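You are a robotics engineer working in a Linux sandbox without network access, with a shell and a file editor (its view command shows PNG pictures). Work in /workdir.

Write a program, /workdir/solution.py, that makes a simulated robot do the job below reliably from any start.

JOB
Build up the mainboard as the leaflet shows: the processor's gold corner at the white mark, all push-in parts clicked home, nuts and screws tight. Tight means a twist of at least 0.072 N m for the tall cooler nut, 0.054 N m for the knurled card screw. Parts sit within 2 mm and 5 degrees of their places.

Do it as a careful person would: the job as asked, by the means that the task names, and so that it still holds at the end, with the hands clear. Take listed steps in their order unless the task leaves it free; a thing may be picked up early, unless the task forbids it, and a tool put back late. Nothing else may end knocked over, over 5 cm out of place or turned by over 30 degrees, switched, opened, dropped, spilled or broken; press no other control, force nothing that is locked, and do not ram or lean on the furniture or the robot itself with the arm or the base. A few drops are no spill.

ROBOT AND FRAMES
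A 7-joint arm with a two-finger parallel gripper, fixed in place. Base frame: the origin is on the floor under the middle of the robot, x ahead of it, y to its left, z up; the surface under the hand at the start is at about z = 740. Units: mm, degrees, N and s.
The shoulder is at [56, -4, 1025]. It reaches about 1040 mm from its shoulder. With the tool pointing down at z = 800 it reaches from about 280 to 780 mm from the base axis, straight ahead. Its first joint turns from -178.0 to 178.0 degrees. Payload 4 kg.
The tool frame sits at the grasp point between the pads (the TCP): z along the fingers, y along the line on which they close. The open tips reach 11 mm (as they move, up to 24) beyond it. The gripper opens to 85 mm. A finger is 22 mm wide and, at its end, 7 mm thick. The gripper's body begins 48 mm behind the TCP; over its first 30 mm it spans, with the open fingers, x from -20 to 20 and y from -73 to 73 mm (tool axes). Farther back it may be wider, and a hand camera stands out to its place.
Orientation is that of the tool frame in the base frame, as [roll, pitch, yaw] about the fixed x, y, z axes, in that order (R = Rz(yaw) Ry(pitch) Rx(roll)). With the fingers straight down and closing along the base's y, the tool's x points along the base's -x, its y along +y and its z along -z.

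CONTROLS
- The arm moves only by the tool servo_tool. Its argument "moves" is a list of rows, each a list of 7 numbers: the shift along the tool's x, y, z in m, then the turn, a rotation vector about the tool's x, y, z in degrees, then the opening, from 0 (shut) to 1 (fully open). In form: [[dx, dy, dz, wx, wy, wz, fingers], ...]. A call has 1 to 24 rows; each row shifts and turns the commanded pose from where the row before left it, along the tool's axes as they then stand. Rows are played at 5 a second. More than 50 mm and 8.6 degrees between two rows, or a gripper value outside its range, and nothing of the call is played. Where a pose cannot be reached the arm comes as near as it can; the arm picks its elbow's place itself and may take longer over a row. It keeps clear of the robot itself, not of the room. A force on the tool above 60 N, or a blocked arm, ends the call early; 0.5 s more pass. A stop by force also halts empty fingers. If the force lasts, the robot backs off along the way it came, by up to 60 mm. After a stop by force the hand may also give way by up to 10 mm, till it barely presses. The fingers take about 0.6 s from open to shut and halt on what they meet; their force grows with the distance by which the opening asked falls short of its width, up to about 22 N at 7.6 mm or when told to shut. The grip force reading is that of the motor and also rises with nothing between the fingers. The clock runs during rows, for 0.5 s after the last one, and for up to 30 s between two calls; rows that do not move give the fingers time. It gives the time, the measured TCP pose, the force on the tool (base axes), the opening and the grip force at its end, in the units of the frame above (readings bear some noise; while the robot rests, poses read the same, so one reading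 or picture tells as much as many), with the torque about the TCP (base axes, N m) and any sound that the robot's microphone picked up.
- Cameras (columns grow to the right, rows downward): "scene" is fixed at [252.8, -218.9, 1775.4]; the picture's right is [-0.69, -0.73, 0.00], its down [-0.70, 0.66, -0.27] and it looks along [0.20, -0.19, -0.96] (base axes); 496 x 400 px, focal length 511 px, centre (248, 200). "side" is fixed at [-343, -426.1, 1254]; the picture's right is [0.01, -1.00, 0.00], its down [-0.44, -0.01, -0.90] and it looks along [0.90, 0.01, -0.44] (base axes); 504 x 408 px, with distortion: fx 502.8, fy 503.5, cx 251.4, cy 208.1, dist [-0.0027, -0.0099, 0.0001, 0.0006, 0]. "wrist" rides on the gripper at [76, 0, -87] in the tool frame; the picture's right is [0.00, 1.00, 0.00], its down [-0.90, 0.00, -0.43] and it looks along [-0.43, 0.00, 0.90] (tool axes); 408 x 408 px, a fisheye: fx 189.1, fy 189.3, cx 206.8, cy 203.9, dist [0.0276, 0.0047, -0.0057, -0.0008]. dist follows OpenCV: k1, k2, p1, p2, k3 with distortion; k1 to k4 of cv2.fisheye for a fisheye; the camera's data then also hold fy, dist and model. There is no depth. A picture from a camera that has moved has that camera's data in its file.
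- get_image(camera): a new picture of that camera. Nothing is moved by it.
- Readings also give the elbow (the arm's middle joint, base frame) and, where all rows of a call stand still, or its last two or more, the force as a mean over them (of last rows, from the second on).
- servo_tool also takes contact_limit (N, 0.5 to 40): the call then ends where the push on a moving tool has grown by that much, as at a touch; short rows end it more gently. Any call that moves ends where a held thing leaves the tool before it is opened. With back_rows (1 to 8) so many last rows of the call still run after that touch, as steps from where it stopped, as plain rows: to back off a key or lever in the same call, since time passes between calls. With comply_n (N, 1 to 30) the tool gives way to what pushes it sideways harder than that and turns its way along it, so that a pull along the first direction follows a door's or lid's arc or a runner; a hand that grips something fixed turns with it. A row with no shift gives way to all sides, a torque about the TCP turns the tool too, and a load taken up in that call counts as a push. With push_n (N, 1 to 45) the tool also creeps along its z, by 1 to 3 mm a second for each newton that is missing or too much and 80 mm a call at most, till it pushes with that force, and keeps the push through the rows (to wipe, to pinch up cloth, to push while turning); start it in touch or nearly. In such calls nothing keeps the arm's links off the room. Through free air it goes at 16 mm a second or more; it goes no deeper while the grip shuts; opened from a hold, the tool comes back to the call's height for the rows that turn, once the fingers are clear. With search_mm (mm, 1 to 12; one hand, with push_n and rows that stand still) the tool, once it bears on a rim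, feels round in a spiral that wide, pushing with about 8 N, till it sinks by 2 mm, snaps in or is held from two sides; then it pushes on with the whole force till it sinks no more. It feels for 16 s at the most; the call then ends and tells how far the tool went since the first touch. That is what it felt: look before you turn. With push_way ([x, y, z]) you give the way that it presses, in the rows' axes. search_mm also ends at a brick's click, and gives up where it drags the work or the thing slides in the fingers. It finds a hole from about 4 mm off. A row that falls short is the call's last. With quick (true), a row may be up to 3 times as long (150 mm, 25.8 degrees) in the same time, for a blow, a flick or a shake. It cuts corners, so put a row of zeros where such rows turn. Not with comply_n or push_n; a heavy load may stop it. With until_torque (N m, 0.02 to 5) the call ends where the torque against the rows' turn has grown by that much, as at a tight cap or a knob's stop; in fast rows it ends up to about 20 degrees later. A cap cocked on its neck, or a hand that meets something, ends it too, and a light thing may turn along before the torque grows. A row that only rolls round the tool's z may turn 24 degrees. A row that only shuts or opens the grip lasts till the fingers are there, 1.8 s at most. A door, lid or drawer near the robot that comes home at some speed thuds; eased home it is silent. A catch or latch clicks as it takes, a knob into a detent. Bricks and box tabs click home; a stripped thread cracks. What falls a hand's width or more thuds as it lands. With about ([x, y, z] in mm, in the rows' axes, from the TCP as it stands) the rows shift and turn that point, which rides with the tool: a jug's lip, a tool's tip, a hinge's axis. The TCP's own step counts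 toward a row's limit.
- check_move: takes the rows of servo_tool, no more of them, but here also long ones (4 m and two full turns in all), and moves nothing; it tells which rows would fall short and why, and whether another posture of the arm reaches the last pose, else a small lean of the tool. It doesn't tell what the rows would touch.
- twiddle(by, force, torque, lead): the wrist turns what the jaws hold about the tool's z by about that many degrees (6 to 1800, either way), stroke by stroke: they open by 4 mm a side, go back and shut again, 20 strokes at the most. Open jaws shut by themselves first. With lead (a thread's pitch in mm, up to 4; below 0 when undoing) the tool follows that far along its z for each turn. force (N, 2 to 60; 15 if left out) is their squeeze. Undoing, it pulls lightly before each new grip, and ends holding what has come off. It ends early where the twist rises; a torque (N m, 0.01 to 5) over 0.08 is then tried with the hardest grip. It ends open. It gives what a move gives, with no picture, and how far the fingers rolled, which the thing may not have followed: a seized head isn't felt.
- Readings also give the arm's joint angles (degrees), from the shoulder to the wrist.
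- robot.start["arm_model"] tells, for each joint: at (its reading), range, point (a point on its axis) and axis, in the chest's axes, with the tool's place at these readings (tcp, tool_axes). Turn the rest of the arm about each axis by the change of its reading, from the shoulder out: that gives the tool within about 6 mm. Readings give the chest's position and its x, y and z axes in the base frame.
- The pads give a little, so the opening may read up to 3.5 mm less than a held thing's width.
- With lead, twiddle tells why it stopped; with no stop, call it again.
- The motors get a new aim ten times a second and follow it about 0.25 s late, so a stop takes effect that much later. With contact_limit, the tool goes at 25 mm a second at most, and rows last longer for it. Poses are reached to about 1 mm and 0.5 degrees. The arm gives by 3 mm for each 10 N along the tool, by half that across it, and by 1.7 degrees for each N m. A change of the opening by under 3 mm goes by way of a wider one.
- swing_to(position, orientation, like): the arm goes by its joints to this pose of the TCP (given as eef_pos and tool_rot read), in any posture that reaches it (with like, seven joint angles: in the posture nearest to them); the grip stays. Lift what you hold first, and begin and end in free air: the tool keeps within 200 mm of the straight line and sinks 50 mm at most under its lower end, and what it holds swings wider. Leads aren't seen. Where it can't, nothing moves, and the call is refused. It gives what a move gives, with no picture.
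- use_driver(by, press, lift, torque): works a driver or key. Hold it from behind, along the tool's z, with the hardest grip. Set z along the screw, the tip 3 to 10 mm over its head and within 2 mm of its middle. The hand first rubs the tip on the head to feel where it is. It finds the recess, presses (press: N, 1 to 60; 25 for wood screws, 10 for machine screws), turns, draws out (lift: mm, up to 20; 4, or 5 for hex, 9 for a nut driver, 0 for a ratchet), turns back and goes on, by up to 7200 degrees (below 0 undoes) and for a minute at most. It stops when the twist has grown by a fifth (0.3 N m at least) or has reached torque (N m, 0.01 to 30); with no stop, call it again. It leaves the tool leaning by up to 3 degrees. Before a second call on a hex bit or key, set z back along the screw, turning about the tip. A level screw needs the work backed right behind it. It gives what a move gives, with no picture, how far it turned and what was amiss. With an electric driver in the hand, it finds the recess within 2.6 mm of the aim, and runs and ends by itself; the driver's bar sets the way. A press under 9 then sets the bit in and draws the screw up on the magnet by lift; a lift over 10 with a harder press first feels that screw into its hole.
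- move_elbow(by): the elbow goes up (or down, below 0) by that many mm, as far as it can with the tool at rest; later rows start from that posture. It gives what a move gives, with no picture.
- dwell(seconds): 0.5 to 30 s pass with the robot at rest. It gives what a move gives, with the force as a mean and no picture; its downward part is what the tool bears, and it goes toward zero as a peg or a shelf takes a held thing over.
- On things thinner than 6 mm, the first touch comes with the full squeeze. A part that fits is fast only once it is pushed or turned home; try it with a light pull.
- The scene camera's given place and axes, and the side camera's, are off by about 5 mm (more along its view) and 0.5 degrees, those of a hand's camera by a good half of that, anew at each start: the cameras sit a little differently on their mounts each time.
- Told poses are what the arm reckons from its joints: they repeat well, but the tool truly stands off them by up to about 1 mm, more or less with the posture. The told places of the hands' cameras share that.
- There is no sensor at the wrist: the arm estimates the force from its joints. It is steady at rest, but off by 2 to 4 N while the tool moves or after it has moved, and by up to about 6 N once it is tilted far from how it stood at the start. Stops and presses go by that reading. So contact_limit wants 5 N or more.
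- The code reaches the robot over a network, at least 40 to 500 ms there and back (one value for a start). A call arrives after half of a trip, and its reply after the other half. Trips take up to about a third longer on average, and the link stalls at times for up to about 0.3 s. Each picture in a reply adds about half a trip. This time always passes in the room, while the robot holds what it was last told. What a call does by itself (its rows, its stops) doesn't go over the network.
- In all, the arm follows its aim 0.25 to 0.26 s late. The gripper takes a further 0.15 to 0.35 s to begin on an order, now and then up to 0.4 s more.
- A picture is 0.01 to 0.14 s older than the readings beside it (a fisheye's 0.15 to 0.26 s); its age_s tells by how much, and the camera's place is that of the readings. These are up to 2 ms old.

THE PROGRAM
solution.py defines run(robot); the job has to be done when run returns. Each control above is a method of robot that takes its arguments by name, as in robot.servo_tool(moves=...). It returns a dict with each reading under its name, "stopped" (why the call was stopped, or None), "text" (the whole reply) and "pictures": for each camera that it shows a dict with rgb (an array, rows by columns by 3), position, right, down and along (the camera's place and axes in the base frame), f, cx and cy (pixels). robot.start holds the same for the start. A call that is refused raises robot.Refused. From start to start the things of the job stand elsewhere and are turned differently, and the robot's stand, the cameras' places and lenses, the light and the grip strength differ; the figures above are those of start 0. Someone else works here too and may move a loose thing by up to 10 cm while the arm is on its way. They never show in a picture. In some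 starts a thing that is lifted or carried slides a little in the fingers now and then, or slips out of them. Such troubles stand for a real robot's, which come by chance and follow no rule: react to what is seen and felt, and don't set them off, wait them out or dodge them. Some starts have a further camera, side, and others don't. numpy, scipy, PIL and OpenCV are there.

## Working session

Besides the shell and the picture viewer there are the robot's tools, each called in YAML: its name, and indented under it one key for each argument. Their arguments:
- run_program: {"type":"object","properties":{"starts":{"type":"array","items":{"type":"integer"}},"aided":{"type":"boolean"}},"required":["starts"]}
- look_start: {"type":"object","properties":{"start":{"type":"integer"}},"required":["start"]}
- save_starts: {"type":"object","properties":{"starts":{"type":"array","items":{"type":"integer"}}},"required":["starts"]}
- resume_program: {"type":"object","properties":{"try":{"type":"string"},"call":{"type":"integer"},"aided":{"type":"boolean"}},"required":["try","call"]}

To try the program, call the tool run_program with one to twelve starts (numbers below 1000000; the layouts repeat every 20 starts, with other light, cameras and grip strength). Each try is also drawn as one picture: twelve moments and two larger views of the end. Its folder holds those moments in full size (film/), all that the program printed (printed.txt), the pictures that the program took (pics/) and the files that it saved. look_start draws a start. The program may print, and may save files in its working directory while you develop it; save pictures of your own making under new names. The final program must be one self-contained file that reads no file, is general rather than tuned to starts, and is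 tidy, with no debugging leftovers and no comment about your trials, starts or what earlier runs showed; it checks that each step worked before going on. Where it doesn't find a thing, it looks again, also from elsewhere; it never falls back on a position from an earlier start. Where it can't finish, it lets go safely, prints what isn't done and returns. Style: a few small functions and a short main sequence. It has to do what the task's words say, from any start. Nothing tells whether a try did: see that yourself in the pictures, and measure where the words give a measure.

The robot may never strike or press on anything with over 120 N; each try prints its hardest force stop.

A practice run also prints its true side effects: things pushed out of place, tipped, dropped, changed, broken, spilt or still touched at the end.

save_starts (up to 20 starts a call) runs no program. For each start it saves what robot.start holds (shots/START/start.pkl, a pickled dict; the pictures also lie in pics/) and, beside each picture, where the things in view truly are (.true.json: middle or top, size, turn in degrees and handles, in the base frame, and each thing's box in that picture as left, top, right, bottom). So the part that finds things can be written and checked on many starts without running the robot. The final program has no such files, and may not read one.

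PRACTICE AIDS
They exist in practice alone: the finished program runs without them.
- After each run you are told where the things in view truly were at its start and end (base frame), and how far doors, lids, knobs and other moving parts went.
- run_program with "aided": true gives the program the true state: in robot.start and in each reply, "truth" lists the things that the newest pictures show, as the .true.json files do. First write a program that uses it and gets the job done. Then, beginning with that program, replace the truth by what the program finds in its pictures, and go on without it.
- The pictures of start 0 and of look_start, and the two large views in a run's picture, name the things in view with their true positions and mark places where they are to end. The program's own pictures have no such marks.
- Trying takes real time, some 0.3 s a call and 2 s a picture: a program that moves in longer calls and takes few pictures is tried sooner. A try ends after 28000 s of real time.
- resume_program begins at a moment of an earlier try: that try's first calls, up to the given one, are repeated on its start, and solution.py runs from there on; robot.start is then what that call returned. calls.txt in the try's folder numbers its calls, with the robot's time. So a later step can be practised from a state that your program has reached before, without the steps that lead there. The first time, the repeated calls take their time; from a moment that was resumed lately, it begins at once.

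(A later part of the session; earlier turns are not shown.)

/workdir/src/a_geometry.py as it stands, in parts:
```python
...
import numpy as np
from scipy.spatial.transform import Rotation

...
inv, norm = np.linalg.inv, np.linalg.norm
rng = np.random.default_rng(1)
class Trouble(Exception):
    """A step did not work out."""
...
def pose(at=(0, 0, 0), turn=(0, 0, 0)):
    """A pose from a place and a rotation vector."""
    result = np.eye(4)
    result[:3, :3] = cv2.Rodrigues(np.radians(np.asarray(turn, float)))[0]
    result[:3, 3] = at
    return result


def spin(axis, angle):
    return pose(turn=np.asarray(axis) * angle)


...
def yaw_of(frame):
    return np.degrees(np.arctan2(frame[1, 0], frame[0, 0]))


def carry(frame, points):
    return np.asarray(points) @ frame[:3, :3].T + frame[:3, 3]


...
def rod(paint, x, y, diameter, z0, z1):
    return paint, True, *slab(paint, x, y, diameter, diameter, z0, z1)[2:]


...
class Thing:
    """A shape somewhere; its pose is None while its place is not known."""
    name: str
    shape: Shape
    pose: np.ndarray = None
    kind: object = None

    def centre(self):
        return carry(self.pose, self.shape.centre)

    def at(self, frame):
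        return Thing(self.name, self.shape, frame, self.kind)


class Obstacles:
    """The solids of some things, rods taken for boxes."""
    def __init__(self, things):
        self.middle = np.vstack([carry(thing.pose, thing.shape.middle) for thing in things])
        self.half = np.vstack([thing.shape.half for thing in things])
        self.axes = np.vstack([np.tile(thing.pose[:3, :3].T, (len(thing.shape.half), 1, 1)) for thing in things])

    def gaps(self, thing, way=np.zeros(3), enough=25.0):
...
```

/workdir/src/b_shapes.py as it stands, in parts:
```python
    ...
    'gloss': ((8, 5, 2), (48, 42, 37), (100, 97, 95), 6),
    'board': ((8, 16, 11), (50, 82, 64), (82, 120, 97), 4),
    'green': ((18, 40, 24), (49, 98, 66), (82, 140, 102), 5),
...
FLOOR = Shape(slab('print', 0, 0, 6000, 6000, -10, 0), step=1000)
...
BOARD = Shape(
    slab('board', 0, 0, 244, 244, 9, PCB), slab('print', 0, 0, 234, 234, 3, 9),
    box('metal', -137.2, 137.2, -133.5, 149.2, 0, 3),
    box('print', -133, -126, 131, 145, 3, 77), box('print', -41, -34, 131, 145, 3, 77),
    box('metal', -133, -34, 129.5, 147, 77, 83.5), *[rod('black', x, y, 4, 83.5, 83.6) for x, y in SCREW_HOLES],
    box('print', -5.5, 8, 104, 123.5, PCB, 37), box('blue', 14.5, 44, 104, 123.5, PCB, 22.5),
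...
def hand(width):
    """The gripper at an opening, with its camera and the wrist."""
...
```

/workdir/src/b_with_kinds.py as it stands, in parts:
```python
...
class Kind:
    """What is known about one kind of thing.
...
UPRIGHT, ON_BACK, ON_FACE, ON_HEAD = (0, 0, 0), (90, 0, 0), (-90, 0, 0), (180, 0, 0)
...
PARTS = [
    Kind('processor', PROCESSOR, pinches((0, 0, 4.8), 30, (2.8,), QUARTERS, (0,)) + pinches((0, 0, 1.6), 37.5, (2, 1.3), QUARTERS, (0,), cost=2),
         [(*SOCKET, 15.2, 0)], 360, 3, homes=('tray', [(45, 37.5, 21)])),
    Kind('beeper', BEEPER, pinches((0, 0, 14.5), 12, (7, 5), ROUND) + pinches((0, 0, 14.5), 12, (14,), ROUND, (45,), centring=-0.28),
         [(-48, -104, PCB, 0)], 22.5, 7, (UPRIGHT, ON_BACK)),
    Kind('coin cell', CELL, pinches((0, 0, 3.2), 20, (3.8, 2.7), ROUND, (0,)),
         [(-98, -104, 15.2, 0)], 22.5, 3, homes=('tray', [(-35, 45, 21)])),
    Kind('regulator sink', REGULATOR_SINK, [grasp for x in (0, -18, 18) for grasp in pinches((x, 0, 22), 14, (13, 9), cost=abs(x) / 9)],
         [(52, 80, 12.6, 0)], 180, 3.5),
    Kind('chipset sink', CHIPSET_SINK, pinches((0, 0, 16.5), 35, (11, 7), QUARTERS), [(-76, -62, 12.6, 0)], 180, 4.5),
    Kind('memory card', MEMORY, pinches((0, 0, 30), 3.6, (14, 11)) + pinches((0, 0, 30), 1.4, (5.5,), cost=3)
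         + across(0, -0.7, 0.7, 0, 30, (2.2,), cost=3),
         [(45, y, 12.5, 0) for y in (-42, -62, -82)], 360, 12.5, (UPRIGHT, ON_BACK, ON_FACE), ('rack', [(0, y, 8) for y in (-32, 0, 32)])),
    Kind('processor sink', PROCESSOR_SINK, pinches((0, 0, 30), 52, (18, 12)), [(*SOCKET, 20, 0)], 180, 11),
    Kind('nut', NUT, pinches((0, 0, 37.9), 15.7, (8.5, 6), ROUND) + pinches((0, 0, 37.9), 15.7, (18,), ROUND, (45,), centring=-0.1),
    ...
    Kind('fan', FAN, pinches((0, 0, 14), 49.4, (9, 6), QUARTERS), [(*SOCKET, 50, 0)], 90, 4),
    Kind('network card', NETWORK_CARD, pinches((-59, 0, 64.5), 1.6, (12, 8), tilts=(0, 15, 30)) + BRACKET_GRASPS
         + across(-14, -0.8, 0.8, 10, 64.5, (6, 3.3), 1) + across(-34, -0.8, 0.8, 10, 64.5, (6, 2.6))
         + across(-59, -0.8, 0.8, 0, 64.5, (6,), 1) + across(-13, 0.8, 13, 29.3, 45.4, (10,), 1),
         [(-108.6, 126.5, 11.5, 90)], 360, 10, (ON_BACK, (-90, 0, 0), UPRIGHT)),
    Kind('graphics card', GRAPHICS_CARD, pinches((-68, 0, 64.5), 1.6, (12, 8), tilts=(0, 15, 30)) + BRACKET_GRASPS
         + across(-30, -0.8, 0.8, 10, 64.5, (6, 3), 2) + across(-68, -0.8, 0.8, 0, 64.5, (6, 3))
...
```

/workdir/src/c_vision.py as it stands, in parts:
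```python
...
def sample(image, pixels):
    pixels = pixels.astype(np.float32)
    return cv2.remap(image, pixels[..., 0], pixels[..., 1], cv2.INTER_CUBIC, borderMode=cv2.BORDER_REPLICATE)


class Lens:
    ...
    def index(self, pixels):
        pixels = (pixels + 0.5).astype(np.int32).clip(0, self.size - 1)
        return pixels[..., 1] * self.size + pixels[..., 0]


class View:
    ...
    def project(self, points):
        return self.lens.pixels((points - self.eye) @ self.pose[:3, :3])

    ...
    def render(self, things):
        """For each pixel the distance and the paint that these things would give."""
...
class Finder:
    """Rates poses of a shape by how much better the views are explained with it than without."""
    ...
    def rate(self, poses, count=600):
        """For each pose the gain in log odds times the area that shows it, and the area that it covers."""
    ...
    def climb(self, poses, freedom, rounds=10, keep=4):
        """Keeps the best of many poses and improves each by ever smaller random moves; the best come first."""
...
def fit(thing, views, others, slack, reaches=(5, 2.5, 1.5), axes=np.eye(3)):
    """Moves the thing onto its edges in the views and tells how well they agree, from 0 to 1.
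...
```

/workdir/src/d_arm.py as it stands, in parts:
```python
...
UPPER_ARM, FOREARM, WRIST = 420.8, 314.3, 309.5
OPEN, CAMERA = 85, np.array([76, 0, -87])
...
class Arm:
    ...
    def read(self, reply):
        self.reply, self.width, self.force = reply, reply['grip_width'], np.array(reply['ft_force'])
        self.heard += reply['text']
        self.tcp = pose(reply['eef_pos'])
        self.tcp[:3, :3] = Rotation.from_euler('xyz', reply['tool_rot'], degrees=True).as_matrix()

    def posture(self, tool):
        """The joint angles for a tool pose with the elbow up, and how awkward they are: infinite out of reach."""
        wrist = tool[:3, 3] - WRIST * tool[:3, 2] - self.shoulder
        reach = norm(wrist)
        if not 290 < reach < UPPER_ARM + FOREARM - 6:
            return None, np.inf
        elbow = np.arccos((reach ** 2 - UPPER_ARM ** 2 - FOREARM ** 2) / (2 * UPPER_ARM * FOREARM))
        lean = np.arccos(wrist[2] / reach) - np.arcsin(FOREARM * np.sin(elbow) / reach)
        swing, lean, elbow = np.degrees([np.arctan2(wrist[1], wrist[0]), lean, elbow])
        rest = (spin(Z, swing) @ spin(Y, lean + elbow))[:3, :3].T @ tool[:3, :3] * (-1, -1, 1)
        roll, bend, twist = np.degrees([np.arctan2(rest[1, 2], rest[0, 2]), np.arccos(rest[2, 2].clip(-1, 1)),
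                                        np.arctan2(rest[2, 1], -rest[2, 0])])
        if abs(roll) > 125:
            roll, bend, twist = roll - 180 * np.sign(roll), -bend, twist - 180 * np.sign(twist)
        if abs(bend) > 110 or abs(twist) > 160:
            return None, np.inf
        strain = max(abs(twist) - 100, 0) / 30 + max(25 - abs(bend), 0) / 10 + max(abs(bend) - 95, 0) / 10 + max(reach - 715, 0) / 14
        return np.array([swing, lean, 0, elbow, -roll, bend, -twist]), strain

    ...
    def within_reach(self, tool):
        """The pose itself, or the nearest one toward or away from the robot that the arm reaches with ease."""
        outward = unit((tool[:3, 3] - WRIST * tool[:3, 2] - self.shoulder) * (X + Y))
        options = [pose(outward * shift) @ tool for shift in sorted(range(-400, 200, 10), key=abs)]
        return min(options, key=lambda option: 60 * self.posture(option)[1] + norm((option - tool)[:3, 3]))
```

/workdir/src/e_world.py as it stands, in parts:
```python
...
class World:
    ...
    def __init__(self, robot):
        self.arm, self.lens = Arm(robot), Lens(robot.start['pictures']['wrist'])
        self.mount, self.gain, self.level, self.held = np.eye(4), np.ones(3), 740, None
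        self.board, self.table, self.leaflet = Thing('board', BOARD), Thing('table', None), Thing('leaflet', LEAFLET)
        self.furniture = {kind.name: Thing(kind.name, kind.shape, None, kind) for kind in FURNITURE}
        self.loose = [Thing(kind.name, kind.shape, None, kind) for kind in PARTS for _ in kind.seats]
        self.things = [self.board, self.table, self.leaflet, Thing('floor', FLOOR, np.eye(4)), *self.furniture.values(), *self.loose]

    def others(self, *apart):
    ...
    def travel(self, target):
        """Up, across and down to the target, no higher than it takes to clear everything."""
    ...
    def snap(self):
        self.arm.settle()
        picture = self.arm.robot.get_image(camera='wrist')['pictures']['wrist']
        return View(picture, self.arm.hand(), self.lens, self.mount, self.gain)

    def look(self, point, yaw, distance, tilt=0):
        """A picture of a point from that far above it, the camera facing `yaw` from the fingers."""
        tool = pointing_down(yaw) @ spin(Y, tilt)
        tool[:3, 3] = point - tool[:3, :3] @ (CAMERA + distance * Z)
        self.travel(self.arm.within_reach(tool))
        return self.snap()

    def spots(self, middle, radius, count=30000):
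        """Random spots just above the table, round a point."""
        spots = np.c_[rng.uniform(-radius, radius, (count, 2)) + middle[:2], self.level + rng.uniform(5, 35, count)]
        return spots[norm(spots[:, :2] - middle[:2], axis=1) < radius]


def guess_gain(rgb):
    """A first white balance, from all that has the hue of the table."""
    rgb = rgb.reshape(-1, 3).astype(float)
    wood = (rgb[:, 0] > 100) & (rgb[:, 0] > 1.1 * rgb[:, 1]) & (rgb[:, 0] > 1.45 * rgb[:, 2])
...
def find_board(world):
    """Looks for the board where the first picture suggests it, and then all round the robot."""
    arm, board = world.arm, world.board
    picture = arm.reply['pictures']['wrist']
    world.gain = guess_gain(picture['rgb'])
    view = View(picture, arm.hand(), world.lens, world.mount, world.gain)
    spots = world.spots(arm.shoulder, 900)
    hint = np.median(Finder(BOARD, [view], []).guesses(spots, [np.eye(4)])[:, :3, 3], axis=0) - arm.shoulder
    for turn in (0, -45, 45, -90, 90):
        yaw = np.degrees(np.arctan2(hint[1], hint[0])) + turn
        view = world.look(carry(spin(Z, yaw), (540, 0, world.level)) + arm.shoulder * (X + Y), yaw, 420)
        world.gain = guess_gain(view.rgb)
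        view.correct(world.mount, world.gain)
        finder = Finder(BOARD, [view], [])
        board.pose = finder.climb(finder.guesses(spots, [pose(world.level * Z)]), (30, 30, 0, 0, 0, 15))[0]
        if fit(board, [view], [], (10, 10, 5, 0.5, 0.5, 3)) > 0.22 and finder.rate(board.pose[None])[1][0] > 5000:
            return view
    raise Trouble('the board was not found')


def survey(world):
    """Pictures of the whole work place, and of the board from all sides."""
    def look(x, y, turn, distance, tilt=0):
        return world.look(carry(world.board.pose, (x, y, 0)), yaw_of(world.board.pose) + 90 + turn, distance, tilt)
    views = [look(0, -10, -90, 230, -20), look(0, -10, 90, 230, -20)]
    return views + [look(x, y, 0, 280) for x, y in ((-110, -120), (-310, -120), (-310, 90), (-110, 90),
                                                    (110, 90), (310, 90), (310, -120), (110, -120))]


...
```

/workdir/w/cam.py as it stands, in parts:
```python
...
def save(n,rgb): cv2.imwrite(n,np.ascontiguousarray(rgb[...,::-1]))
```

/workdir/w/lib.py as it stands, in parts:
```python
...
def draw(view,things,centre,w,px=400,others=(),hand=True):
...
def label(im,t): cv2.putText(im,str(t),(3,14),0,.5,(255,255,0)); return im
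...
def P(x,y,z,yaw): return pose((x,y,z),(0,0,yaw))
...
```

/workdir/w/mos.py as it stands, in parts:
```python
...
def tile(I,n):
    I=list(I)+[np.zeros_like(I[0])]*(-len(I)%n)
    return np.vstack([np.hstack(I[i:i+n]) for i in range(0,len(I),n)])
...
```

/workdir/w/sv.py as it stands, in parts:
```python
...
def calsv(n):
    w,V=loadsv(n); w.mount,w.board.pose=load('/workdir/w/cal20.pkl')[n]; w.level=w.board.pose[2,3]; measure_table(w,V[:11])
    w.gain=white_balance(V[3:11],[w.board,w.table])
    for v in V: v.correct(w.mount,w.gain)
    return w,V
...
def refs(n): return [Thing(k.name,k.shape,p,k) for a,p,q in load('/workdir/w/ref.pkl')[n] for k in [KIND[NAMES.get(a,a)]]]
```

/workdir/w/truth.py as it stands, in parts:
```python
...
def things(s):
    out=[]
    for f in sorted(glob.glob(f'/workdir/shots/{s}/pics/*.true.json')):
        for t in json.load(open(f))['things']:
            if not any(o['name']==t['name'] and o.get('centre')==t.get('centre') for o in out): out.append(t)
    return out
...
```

```bash
cd /workdir; python3 - <<'E'
def sub(f,a,b):
    s=open(f).read(); assert s.count(a)==1,(f,a,s.count(a)); open(f,'w').write(s.replace(a,b))
sub('src/a_geometry.py','''    """A shape somewhere; its pose is None while its place is not known."""
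    name: str
    shape: Shape
    pose: np.ndarray = None
    kind: object = None
''','''    """A shape somewhere; its pose is None while its place is not known.

    The state of a part is 'home' (untouched on the tray or rack), 'loose' or 'seated'."""
    name: str
    shape: Shape
    pose: np.ndarray = None
    kind: object = None
    state: str = ''
''')
sub('src/a_geometry.py','''        self.half = np.vstack([thing.shape.half for thing in things])
''','''        self.half = np.vstack([thing.shape.half for thing in things])
        self.owner = np.repeat(things, [len(thing.shape.half) for thing in things])
''')
sub('src/b_shapes.py',"'board': ((8, 16, 11), (50, 82, 64), (82, 120, 97), 4)","'board': ((8, 16, 11), (53, 80, 63), (85, 120, 97), 5)")
sub('src/b_with_kinds.py',"360, 10, (ON_BACK, (-90, 0, 0), UPRIGHT)),\n    Kind('graphics","360, 10, ((90, -2.3, 0), (-88.6, -16, 0), UPRIGHT)),\n    Kind('graphics")
sub('src/b_with_kinds.py',"360, 10, (ON_BACK, (-90, 0, 0), UPRIGHT)),\n    Kind('screw","360, 10, ((90, -1.3, 0), (-90, -1.8, 0), UPRIGHT)),\n    Kind('screw")
sub('src/d_arm.py','''        if not 290 < reach < UPPER_ARM + FOREARM - 6:
''','''        if not 290 < reach < UPPER_ARM + FOREARM - 6 or wrist[2] < 0 and norm(wrist[:2]) < 300:
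''')
sub('src/e_world.py','''        self.loose = [Thing(kind.name, kind.shape, None, kind) for kind in PARTS for _ in kind.seats]
        self.things = [self.board, self.table, self.leaflet, Thing('floor', FLOOR, np.eye(4)), *self.furniture.values(), *self.loose]
''','''        self.parts = [Thing(kind.name, kind.shape, None, kind, 'loose') for kind in PARTS for _ in kind.seats]
        self.things = [self.board, self.table, self.leaflet, Thing('floor', FLOOR, np.eye(4)), *self.furniture.values(), *self.parts]
''')
sub('src/e_world.py','''        tool[:3, 3] = point - tool[:3, :3] @ (CAMERA + distance * Z)
        self.travel(self.arm.within_reach(tool))
        return self.snap()
''','''        tool[:3, 3] = point - tool[:3, :3] @ (CAMERA + distance * Z)
        while self.room([self.arm.within_reach(tool)]) < 20:
            tool[2, 3] += 15
        self.travel(self.arm.within_reach(tool))
        return self.snap()

    def bearing(self, point):
        return np.degrees(np.arctan2(*(point - self.arm.shoulder)[1::-1]))

    def look_closely(self, thing):
        point = thing.centre()
        return [self.look(point, self.bearing(point) + turn, 135 + thing.shape.radius / 2, -20) for turn in (-75, 75)]
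''')
sub('src/e_world.py','''    views = [look(0, -10, -90, 230, -20), look(0, -10, 90, 230, -20)]
    return views + [look(x, y, 0, 280) for x, y in ((-110, -120), (-310, -120), (-310, 90), (-110, 90),
                                                    (110, 90), (310, 90), (310, -120), (110, -120))]
''','''    views = [look(0, -10, -90, 230, -20), look(0, -10, 90, 230, -20)]
    views += [look(x, -130, 0, 280) for x in (310, 110, -110, -310)]
    return views + [look(x, 120, 0, 280, 10) for x in (-310, -110, 110, 310)]
''')
sub('src/e_world.py','''    hint = np.median(Finder(BOARD, [view], []).guesses(spots, [np.eye(4)])[:, :3, 3], axis=0) - arm.shoulder
    for turn in (0, -45, 45, -90, 90):
        yaw = np.degrees(np.arctan2(hint[1], hint[0])) + turn
''','''    hint = np.median(Finder(BOARD, [view], []).guesses(spots, [np.eye(4)])[:, :3, 3], axis=0)
    for yaw in world.bearing(hint) + np.array([0, -45, 45, -90, 90]):
''')
E
cat > src/f_find.py <<'E'
# ---------------------------------------------------------------- finding the things

CUBE_TURNS = [pose(turn=turn) for turn in Rotation.create_group('O').as_rotvec(degrees=True)]
SEARCH_ORDER = [('graphics card',), ('network card',), ('processor sink',), ('fan',), ('regulator sink',), ('chipset sink',),
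                ('memory card',), ('processor',), ('nut', 'screw', 'beeper', 'coin cell')]


def resting(shape, turn, level):
    """The shape turned that way, with its lowest point at that level."""
    return pose((level - carry(pose(turn=turn), shape.hull)[:, 2].min()) * Z, turn)


def homes(world, kind):
    name, places = kind.homes
    return [world.furniture[name].pose @ pose(place) for place in places]


def refit(thing, views, others, reaches=(5, 2.5, 1.5)):
    """Fits a thing that rests on something; a flat one stays flat, and a round one gets its x axis level."""
    tilt = 4 if 'card' in thing.name or abs(thing.pose[2, 2]) < 0.999 else 0.3
    rise = 0.2 if not thing.kind.seats else 3 if len(views) > 1 else 0.6
    agreement = fit(thing, views, others, (3, 3, rise, tilt, tilt, 4), reaches)
    if thing.shape.rod.all():
        thing.pose = thing.pose @ spin(Z, np.degrees(np.arctan2(-thing.pose[2, 0], thing.pose[2, 1])))
    return agreement


def candidates(world, thing, finder):
    """The few poses of a thing that suit the colours best."""
    shape, kind, table = thing.shape, thing.kind, world.table
    spots = carry(table.pose, rng.uniform((*table.shape.low[0, :2], 2), (480, 330, 45), (60000, 3)))
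    stride, tilt = 2 + shape.radius / 6, 20 * ('card' in thing.name)
    rise = 30 if tilt else 12 * bool(kind.seats)
    freedom = np.array([stride, stride, rise / 4, tilt, tilt, np.degrees(stride / shape.radius)])
    guesses = finder.guesses(spots, [resting(shape, turn, world.level) for turn in kind.stances], rise)
    if shape.rod.all():
        return list(finder.climb(guesses, freedom, keep=12))
    poses, middle = list(finder.climb(guesses, freedom)), pose(shape.middle[0])
    poses += [best @ middle @ turn @ inv(middle) for best in poses[:2] for turn in CUBE_TURNS if tilt or turn[2, 2] > 0.9]
    return list(finder.climb(np.array(poses), freedom / 3, 5))


def rated_poses(world, things, views, others):
    """Poses for things of one kind, each with a mark for how well it suits colours and edges and could rest there."""
    finder, obstacles, rated = Finder(things[0].shape, views, others), Obstacles(others), []
    at_home, known = homes(world, things[0].kind), [thing.pose for thing in things if thing.pose is not None]
    for frame in at_home + known + candidates(world, things[0], finder):
        tried = things[0].at(frame)
        agreement = refit(tried, sorted(views, key=lambda view: norm(view.eye - tried.centre()))[:4], others, (3, 1.5))
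        gain, cover = finder.rate(tried.pose[None])
        odds = 1 / (1 + (obstacles.room(tried, enough=0) / 4) ** 2) * (1 - 0.2 * (tried.pose[2, 2] < 0.9))
        if any(norm((tried.pose - home)[:3, 2:]) < 2 for home in at_home):
            odds = 1.5
        rated.append((agreement ** 2 * odds * max(gain[0] + 0.5 * cover[0], 0.01 * cover[0]), tried))
    return rated


def search(world, things, views):
    """Shares the best poses out among things that look alike, no two at one place."""
    others, rated = world.others(*things), []
    for name in dict.fromkeys(thing.name for thing in things):
        rated += rated_poses(world, [thing for thing in things if thing.name == name], views, others)
    rated.sort(key=lambda entry: -entry[0])
    marks, poses = np.full((len(things), len(rated)), -1e3), {}
    for mark, tried in reversed(rated):
        place = next(n for n, (_, best) in enumerate(rated) if norm(best.centre() - tried.centre()) < 11)
        for n in np.flatnonzero([thing.kind is tried.kind for thing in things]):
            marks[n, place], poses[n, place] = np.sqrt(mark), tried.pose
    for n, place in zip(*linear_sum_assignment(marks, maximize=True)):
        things[n].pose = poses.get((n, place))


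def seen_closely(thing, views):
    centre = thing.centre()
    return sum(norm(view.eye - centre) < 170 + thing.shape.radius and view.render([])[0][view.lens.index(view.project(centre))] > 0
               for view in views) > 1


def take_stock(world, views):
    """Finds all that is not yet on the board, and looks closely at what is small or may lie askew."""
    for thing in world.furniture.values():
        search(world, [thing], views)
        if (thing.pose[:3, 0] @ world.board.pose[:3, 0]) < 0 and thing.kind.repeat == 180:
            thing.pose = thing.pose @ spin(Z, 180)
    for kind in PARTS:
        for part, home in zip([part for part in world.parts if part.kind is kind], homes(world, kind)):
            if part.state == 'home':
                part.pose = home
    groups = [[part for part in world.parts if part.name in names and part.state == 'loose'] for names in SEARCH_ORDER]
    for group in filter(None, groups):
        search(world, group, views)
    for group in groups:
        for _ in range(4):
            doubtful = [part for part in group if part.pose is not None and not seen_closely(part, views)]
            if not doubtful or 'sink' in group[0].name or group[0].name == 'fan':
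                break
            for part in doubtful:
                views = views + ([] if seen_closely(part, views) else world.look_closely(part))
            search(world, group, views)


def fins_lie_across(sink, view):
    steps = np.linspace(-14, 14, 57)
    top = carry(sink.pose, np.dstack([*np.meshgrid(steps, steps), np.full((57, 57), sink.shape.high[0, 2])]))
    grey = sample(view.image, view.project(top)).sum(2)
    return np.diff(grey.mean(1)).std() > np.diff(grey.mean(0)).std()


def confirm(world, part, views):
    """Fits the part where it is thought to be, also as to which way round it lies; tells whether it is there."""
    others = world.others(part)
    agreement, finder = refit(part, views, others, (8, 4, 2, 1.5)), Finder(part.shape, views, others)
    if part.name == 'chipset sink' and fins_lie_across(part, views[0]):
        part.pose = part.pose @ spin(Z, 90)
    gain, cover = finder.rate(part.pose[None])
    return agreement > 0.25 and gain[0] > -0.5 * cover[0]


E
cat > src/g_plan.py <<'E'
# ---------------------------------------------------------------- choosing grasps

@dataclass
class Access:
    """How the hand gets at a part that rests at `frame`.

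    It comes along `way`, opened to `opening`. The part leaves by the shift `slide` and then straight up."""
    frame: np.ndarray
    grasp: Grasp
    opening: float
    way: np.ndarray
    slide: np.ndarray
    cost: float
    blockers: list


class Planner:
    """Finds grasps that suit both where a part is and where it is to go."""

    def __init__(self, world, part, fixed=()):
        self.world, self.part, self.known = world, part, {}
        self.obstacles = Obstacles(world.others(part))
        self.movable = np.array([thing.state in ('home', 'loose') and thing not in fixed for thing in self.obstacles.owner])

    def sweep(self, thing, slide):
        """The gaps that a thing keeps while it goes sideways and then up."""
        upward = self.obstacles.gaps(thing.at(pose(slide) @ thing.pose), 150 * Z, 6)
        return np.minimum(upward, self.obstacles.gaps(thing, slide, 6)) if slide.any() else upward

    def exits(self, frame):
        """The slides by which the part itself gets out, each with the loose solids in its way."""
        if frame.tobytes() not in self.known:
            part, exits = self.part.at(frame), []
            start = np.minimum(self.obstacles.gaps(part, enough=6), 0)
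            for slide in [np.zeros(3)] + [carry(spin(Z, yaw), (length, 0, 5)) for length in (15, 35, 70) for yaw in range(0, 360, 30)]:
                hit = self.sweep(part, slide) < start - 1.5
                if not (hit & ~self.movable).any():
                    exits.append((slide, hit))
                    if not slide.any() or len(exits) > 2:
                        break
            self.known[frame.tobytes()] = exits
        return self.known[frame.tobytes()]

    def access(self, frame, grasp, budget=np.inf, seat=False):
        """The best access with this grasp, if there is one that costs less than the budget."""
        posture, tool, best = self.world.arm.posture, frame @ grasp.tool, None
        strain, closed = posture(tool)[1], Thing('hand', hand(round(grasp.width)), tool)
        if strain >= budget or self.obstacles.gaps(closed, enough=1)[~self.movable].min() < 0.3:
            return None
        exits = [(np.zeros(3), self.movable & (self.sweep(self.part.at(frame), 0 * Z) < 0.5))] if seat else self.exits(frame)
        itself, ways = Obstacles([self.part.at(frame)]), [tool[:3, 2] * 40] + [-40 * Z] * int(-0.999 < tool[2, 2] < -0.5)
        for (slide, hit), way, play in itertools.product(exits, ways, (6, 3)):
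            opened = Thing('hand', hand(round(min(grasp.width + 2 * play, OPEN))), tool)
            cost = strain + (play < 6) + (way is not ways[0]) * 0.3 + posture(pose(-way) @ tool)[1] / 4 + norm(slide) / 20
            if cost >= budget or posture(pose(slide + 60 * Z) @ tool)[0] is None or itself.room(opened, -way, 2) < 1:
                continue
            gaps = np.minimum(self.sweep(opened, -way), self.sweep(closed, slide))
            blocked = self.movable & (hit | (gaps < 1))
            blockers, room = list(dict.fromkeys(self.obstacles.owner[blocked])), gaps[~blocked].min()
            cost += 2 / (max(room, 0) + 0.5) + 12 * len(blockers)
            if room > 0.3 and cost < budget:
                best, budget = Access(frame, grasp, grasp.width + 2 * play, way, slide, cost, blockers), cost
        return best

    def best(self, pairs, budget=np.inf, seat=False):
        """Of pairs of a pose and (cost, grasp), the cheapest access and its whole cost."""
        found = None
        for frame, (cost, grasp) in pairs:
            access = cost < budget and self.access(frame, grasp, budget - cost, seat)
            if access:
                found, budget = access, cost + access.cost
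        return found, budget

    def rests(self, count):
        """Free places to put the part down: on the table, with an edge over the table's rim, or in the tray's wide holes."""
        world, kind, shape = self.world, self.part.kind, self.part.shape
        left, front = world.table.shape.low[0, :2]
        if kind.name == 'screw':
            yield from (world.furniture['tray'].pose @ pose((x, y, 3.5)) for x, y, _ in PART['nut'].homes[1])
        above = Obstacles([thing for thing in world.others(self.part) if thing is not world.table])
        for _ in range(count):
            turn = kind.stances[rng.integers(len(kind.stances) - ('card' in kind.name))]
            frame, place = resting(shape, turn, 0), rng.uniform((left, front), (480, 200))
            if 'card' in kind.name and rng.random() < 0.7:
                frame = spin(Z, 90 + yaw_of(frame @ spin(Y, -90))).T @ frame
                frame[:2, 3] = place[0], front - 15 + shape.high[0, 2]
            else:
                frame = spin(Z, rng.uniform(0, 360)) @ frame
                frame[:2, 3] += np.maximum(place, (left + 30 + shape.radius, front + 30 + shape.radius)) - carry(frame, shape.centre)[:2]
            spots = carry(frame, shape.hull)
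            if spots[:, 0].min() > left + 10 and abs(spots[:, 0]).min() > 160 and above.room(self.part.at(world.table.pose @ frame)) > 15:
                yield world.table.pose @ frame

    def plan(self, seats):
        """An access where the part is and one where it goes next: a seat if one grasp serves both, or else a rest."""
        part, kind = self.part, self.part.kind
        picks = {grasp: self.access(part.pose, grasp) for grasp in kind.grasps}
        firsts = sorted(((grasp.cost + pick.cost, grasp) for grasp, pick in picks.items() if pick), key=lambda entry: entry[0])
        if not firsts:
            raise Trouble(f'no way to grasp the {part.name}')
        upright = [grasp for grasp in kind.grasps if grasp.tool[2, 2] < (-0.999 if kind.twist else -0.5)]
        goals = [seat @ spin(Z, turn) for seat in seats for turn in np.arange(0, 360, kind.repeat)]
        put, cost = self.best(((goal, first) for first in firsts if first[1] in upright for goal in goals), seat=True)
        if put and (cost < 9 or not put.blockers or len(upright) > 2):
            return picks[put.grasp], put
        lasts = [(grasp.cost, grasp) for grasp in sorted(upright, key=lambda grasp: grasp.cost)]
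        if kind.repeat > 90 and goals:
            lasts = [(cost, grasp) for cost, grasp in lasts if any(self.access(goal, grasp, 8, True) for goal in goals)]
        options = []
        for rest in self.rests(600):
            distance = norm(carry(rest, part.shape.centre) - part.centre()) / 150
            budget = min([np.inf] + [option[0] for option in options]) - distance
            step, cost = self.best(((rest, first) for first in firsts[:40]), budget)
            if step and not step.blockers:
                onward = self.best(((rest, last) for last in lasts[:60]), min(budget - cost, 10))[1]
                options.append((cost + distance + (onward if onward < min(budget - cost, 10) else 30 - 5 * rest[2, 2]), len(options), step))
        if not options:
            raise Trouble(f'no place to put the {part.name} down')
        put = min(options)[2]
        return picks[put.grasp], put


E
python3 - <<'E'
def sub(f,a,b):
    s=open(f).read(); assert s.count(a)==1,(f,a,s.count(a)); open(f,'w').write(s.replace(a,b))
sub('/workdir/src/a_geometry.py','from scipy.spatial.transform','from scipy.optimize import linear_sum_assignment\nfrom scipy.spatial.transform')
sub('/workdir/src/b_with_kinds.py',"0.054)]\n","0.054)]\nPART = {kind.name: kind for kind in PARTS}\n")
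E
cat > w/pl.py <<'E'
from sv import *
from multiprocessing import Pool
def mkworld(n):
    w,V=calsv(n); R=refs(n)
    for t in [*w.furniture.values(),*w.parts]:
        r=next(r for r in R if r.name==t.name); R.remove(r); t.pose=r.pose
        if t.shape.rod.all(): t.pose=t.pose@spin(Z,np.degrees(np.arctan2(-t.pose[2,0],t.pose[2,1])))
        if t.name in('memory card','processor','coin cell'): t.state='home'
    return w
def sim(w,part,seats,log,chain=()):
    for k in range(6):
        t0=time.time(); pick,put=Planner(w,part,chain).plan(seats); dt=time.time()-t0
        bl=pick.blockers+put.blockers
        if bl:
            log.append(f'[{part.name[:4]} blocked by {bl[0].name[:4]}]'); sim(w,bl[0],[],log,(*chain,part)); continue
        seat=any(norm((put.frame-s)[:3,3])<.1 for s in seats); part.pose=put.frame; c=pick.cost+put.cost+pick.grasp.cost
        if not seat or c>6 or dt>2:
            log.append(f"{part.name[:4]}{'>seat' if seat else '>%d,%d'%tuple(carry(inv(w.board.pose),part.centre())[:2])} c{pick.cost:.0f}+{put.cost:.0f}+{pick.grasp.cost:.0f}"+(f' t{dt:.0f}' if dt>2 else '')+(' slide' if pick.slide.any() else ''))
        part.state='seated' if seat else 'loose'
        if seat or not seats: return
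    raise Trouble('loop '+part.name)
def go(n):
    w=mkworld(n); log=[]; t0=time.time()
    for kind in PARTS:
        for part,(x,y,z,yaw) in zip([p for p in w.parts if p.kind is kind],kind.seats):
            seat=w.board.pose@P(x,y,z,yaw)
            try: sim(w,part,[seat],log)
            except Trouble as e: log.append('!!!'+str(e)); part.pose=seat; part.state='seated'
    return f'{n} ({time.time()-t0:.0f}s): '+'; '.join(log)
if __name__=='__main__':
    with Pool(2) as p:
        for r in p.imap(go,[int(a) for a in sys.argv[1:]] or range(20)): print(r,flush=True)
E
cd w; export OMP_NUM_THREADS=1 OPENBLAS_NUM_THREADS=1; time python3 pl.py 0 1 2 3
```

```text
0 (14s): proc>383,-35 c1+1+0; proc>381,-25 c1+1+0; proc>397,-29 c1+1+0; proc>390,-45 c1+1+0; proc>394,-21 c1+1+0; proc>395,-15 c1+1+0; !!!loop processor; [beep blocked by netw]; netw>345,-208 c0+0+1; memo>seat c2+3+1 slide; memo>seat c1+1+5; !!!no way to grasp the graphics card; scre>196,-176 c0+0+0; scre>197,-176 c0+0+0; scre>213,-176 c0+0+0; scre>206,-176 c0+0+0; scre>223,-175 c0+0+0; scre>215,-170 c0+0+0; !!!loop screw; !!!no way to grasp the screw
1 (7s): proc>401,-8 c1+1+0; proc>396,-7 c1+1+0; proc>412,-15 c1+1+0; proc>431,-53 c1+1+0; proc>432,-63 c1+1+0; proc>425,-45 c1+1+0; !!!loop processor; beep>166,45 c1+2+2; memo>seat c2+0+4 slide; memo>seat c2+3+1 slide; [fan blocked by netw]; netw>-328,-210 c0+0+1; !!!no way to grasp the graphics card; !!!no way to grasp the screw
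2 (7s): proc>394,-15 c1+1+0; proc>413,1 c1+1+0; proc>427,0 c1+1+0; proc>434,-7 c1+1+0; proc>443,-21 c1+1+0; proc>445,-19 c1+1+0; !!!loop processor; [regu blocked by grap]; grap>258,-211 c1+0+0; !!!no way to grasp the memory card; netw>-323,-210 c0+2+1
3 (11s): proc>378,-1 c1+1+0; proc>391,-36 c1+1+0; proc>398,-19 c1+1+0; proc>421,-32 c1+1+0; proc>411,-38 c1+1+0; proc>405,-54 c1+1+0; !!!loop processor; netw>-264,-108 c0+0+1; netw>-294,-120 c0+0+1; netw>-294,-120 c0+0+1; netw>-294,-120 c0+0+1; netw>-294,-111 c0+0+1; netw>-294,-120 c0+0+1; !!!loop network card; !!!no way to grasp the graphics card
real	0m29.045s
user	0m45.132s
sys	0m1.982s
```

```bash
cd /workdir/w; export OMP_NUM_THREADS=1 OPENBLAS_NUM_THREADS=1; python3 - <<'E'
s=open('pl.py').read()
s=s.replace("        if t.name in('memory card','processor','coin cell'): t.state='home'\n","""    for k in ('memory card','processor','coin cell'):
        for t,h in zip([t for t in w.parts if t.name==k],homes(w,PART[k])): t.pose=h; t.state='home'
""")
s=s.replace("def go(n):","""def why(w,part,frame=None,seat=False):
    import collections
    pl=Planner(w,part); C=collections.Counter(); frame=part.pose if frame is None else frame; O=pl.obstacles
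    def worst(g): g=np.where(pl.movable,9,g); k=g.argmin(); return O.owner[k].name+str(k-list(O.owner).index(O.owner[k])),g[k]
    for g in part.kind.grasps:
        tool=frame@g.tool
        if tool[2,2]>.2: continue
        closed=Thing('',hand(round(g.width)),tool); op=Thing('',hand(round(min(g.width+6,85))),tool)
        if w.arm.posture(tool)[0] is None: r='reach'
        elif worst(O.gaps(closed))[1]<.3: r='closed '+worst(O.gaps(closed))[0]
        elif pl.access(frame,g,seat=seat): r='OK'
        elif not seat and not pl.exits(frame): r='exit'
        elif Obstacles([part.at(frame)]).room(op,-40*tool[:3,2])<1: r='self'
        elif worst(pl.sweep(op,-40*tool[:3,2]))[1]<.3: r='open '+worst(pl.sweep(op,-40*tool[:3,2]))[0]
        else: r='other'
        C[r]+=1
    return dict(C)
def go(n):""")
open('pl.py','w').write(s)
E
cat > g1.py <<'E'
from pl import *
for n in range(20):
    w=mkworld(n)
    for p in w.parts:
        r=why(w,p)
        if r.get('OK',0)<3 : print(n,p.name,carry(inv(w.board.pose),p.centre()).round(),(p.pose[2,:3]).round(2),r)
E
python3 g1.py
```

```text
0 graphics card [-214.  132.   45.] [ 0.01 -0.01  1.  ] {'reach': 110, 'closed table0': 40, 'closed stand12': 4, 'closed board57': 6, 'closed board59': 4, 'closed stand11': 4, 'closed board69': 4, 'closed board14': 4, 'closed board66': 4, 'closed board61': 4, 'closed board49': 4, 'closed board67': 6, 'closed board33': 2, 'closed board82': 2, 'closed board8': 1, 'closed board54': 1}
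0 screw [261.  12.   6.] [-0.    1.    0.02] {'reach': 195, 'closed table0': 8, 'closed tray0': 5, 'closed tray1': 2, 'closed tray2': 2}
1 beeper [141.   3.   8.] [0.   0.96 0.29] {'closed table0': 40, 'closed board2': 21, 'reach': 47, 'closed board0': 86, 'closed board1': 17, 'closed board55': 4, 'closed board52': 4, 'closed board80': 3, 'closed board36': 2, 'closed board54': 2, 'closed board53': 2, 'OK': 2, 'closed board50': 2, 'closed board43': 2}
1 screw [163. -63.  10.] [ 0.    0.02 -1.  ] {'closed board77': 1, 'closed table0': 16, 'closed tray1': 1, 'reach': 14}
2 memory card [273. 162.  23.] [ 0. -0.  1.] {'other': 12, 'reach': 40, 'closed board0': 2, 'closed tray0': 2, 'closed board54': 2, 'closed tray5': 2, 'closed board73': 2}
3 graphics card [-63. 174.  12.] [ 0.04 -0.98  0.2 ] {'closed board1': 18, 'reach': 34, 'closed board5': 46, 'closed board3': 2, 'closed board4': 4, 'exit': 4, 'closed table0': 2}
6 graphics card [41.  5. 32.] [ 0.04 -0.79  0.61] {'reach': 26, 'closed board51': 54, 'closed board58': 9, 'open board51': 9, 'closed board59': 2, 'closed board0': 8, 'closed board57': 2}
9 memory card [275. 172.  23.] [-0. -0.  1.] {'reach': 52, 'closed tray0': 4, 'closed board58': 2, 'closed tray6': 2, 'closed board29': 2}
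9 network card [-106.   93.   17.] [ 0.14 -0.99 -0.08] {'reach': 20, 'closed board5': 50, 'closed board3': 22, 'closed stand8': 2, 'exit': 5, 'closed stand7': 1}
10 graphics card [-124.  112.   30.] [ 0.13 -0.78  0.62] {'reach': 29, 'closed board5': 38, 'closed board8': 1, 'closed board13': 20, 'closed board2': 16, 'exit': 6}
12 graphics card [28. 11. 38.] [-0.01 -0.63  0.77] {'reach': 42, 'closed board53': 2, 'closed board62': 2, 'closed board55': 18, 'closed board54': 6, 'closed board52': 10, 'closed board51': 12, 'closed board57': 8, 'closed board80': 4, 'closed board0': 2, 'closed board25': 2, 'closed board26': 2}
15 network card [-104.  164.   34.] [-0.26  0.    0.97] {'reach': 128, 'closed board5': 8, 'closed board8': 4, 'closed table0': 15, 'closed board0': 15, 'closed board50': 3, 'closed board2': 5, 'closed board1': 2}
15 screw [174. -15.   5.] [0.   0.94 0.34] {'closed board2': 16, 'closed board1': 15, 'closed table0': 52, 'reach': 63, 'closed board0': 77, 'closed board55': 4, 'closed board52': 4, 'closed board50': 4, 'closed board58': 1, 'closed board16': 2, 'closed board27': 2, 'closed board15': 2, 'closed board62': 2, 'OK': 2, 'closed tray0': 2}
17 chipset sink [-126.  172.    8.] [ 0. -0.  1.] {'reach': 48, 'closed board5': 8}
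18 network card [-165.  143.   14.] [0.01 0.99 0.12] {'closed table0': 12, 'reach': 41, 'closed board5': 18, 'closed stand9': 4, 'closed stand10': 2, 'closed board0': 2, 'closed board3': 19, 'open board3': 2}
19 chipset sink [-334.  255.    8.] [-0. -0.  1.] {'reach': 56}
19 graphics card [-177.  194.    7.] [ 0.04 -1.   -0.  ] {'reach': 74, 'closed board5': 26, 'closed leaflet0': 10}
```

```bash
cd /workdir/w; export OMP_NUM_THREADS=1 OPENBLAS_NUM_THREADS=1; cat > g1.py <<'E'
from pl import *
ims=[]
for n,name in ((3,'graphics card'),(6,'graphics card'),(9,'network card'),(10,'graphics card'),(12,'graphics card'),(15,'network card'),(18,'network card'),(19,'graphics card')):
    w,V=calsv(n); R=refs(n); t=[t for t in R if t.name==name][0]
    for v in (V[12:14] if name[0]=='g' else V[14:16]):
        ims.append(label(draw(v,[t],t.centre(),230,330,[w.board]),n))
save('t.png',tile(ims,4))
E
python3 g1.py
```

```text
(no output)
```

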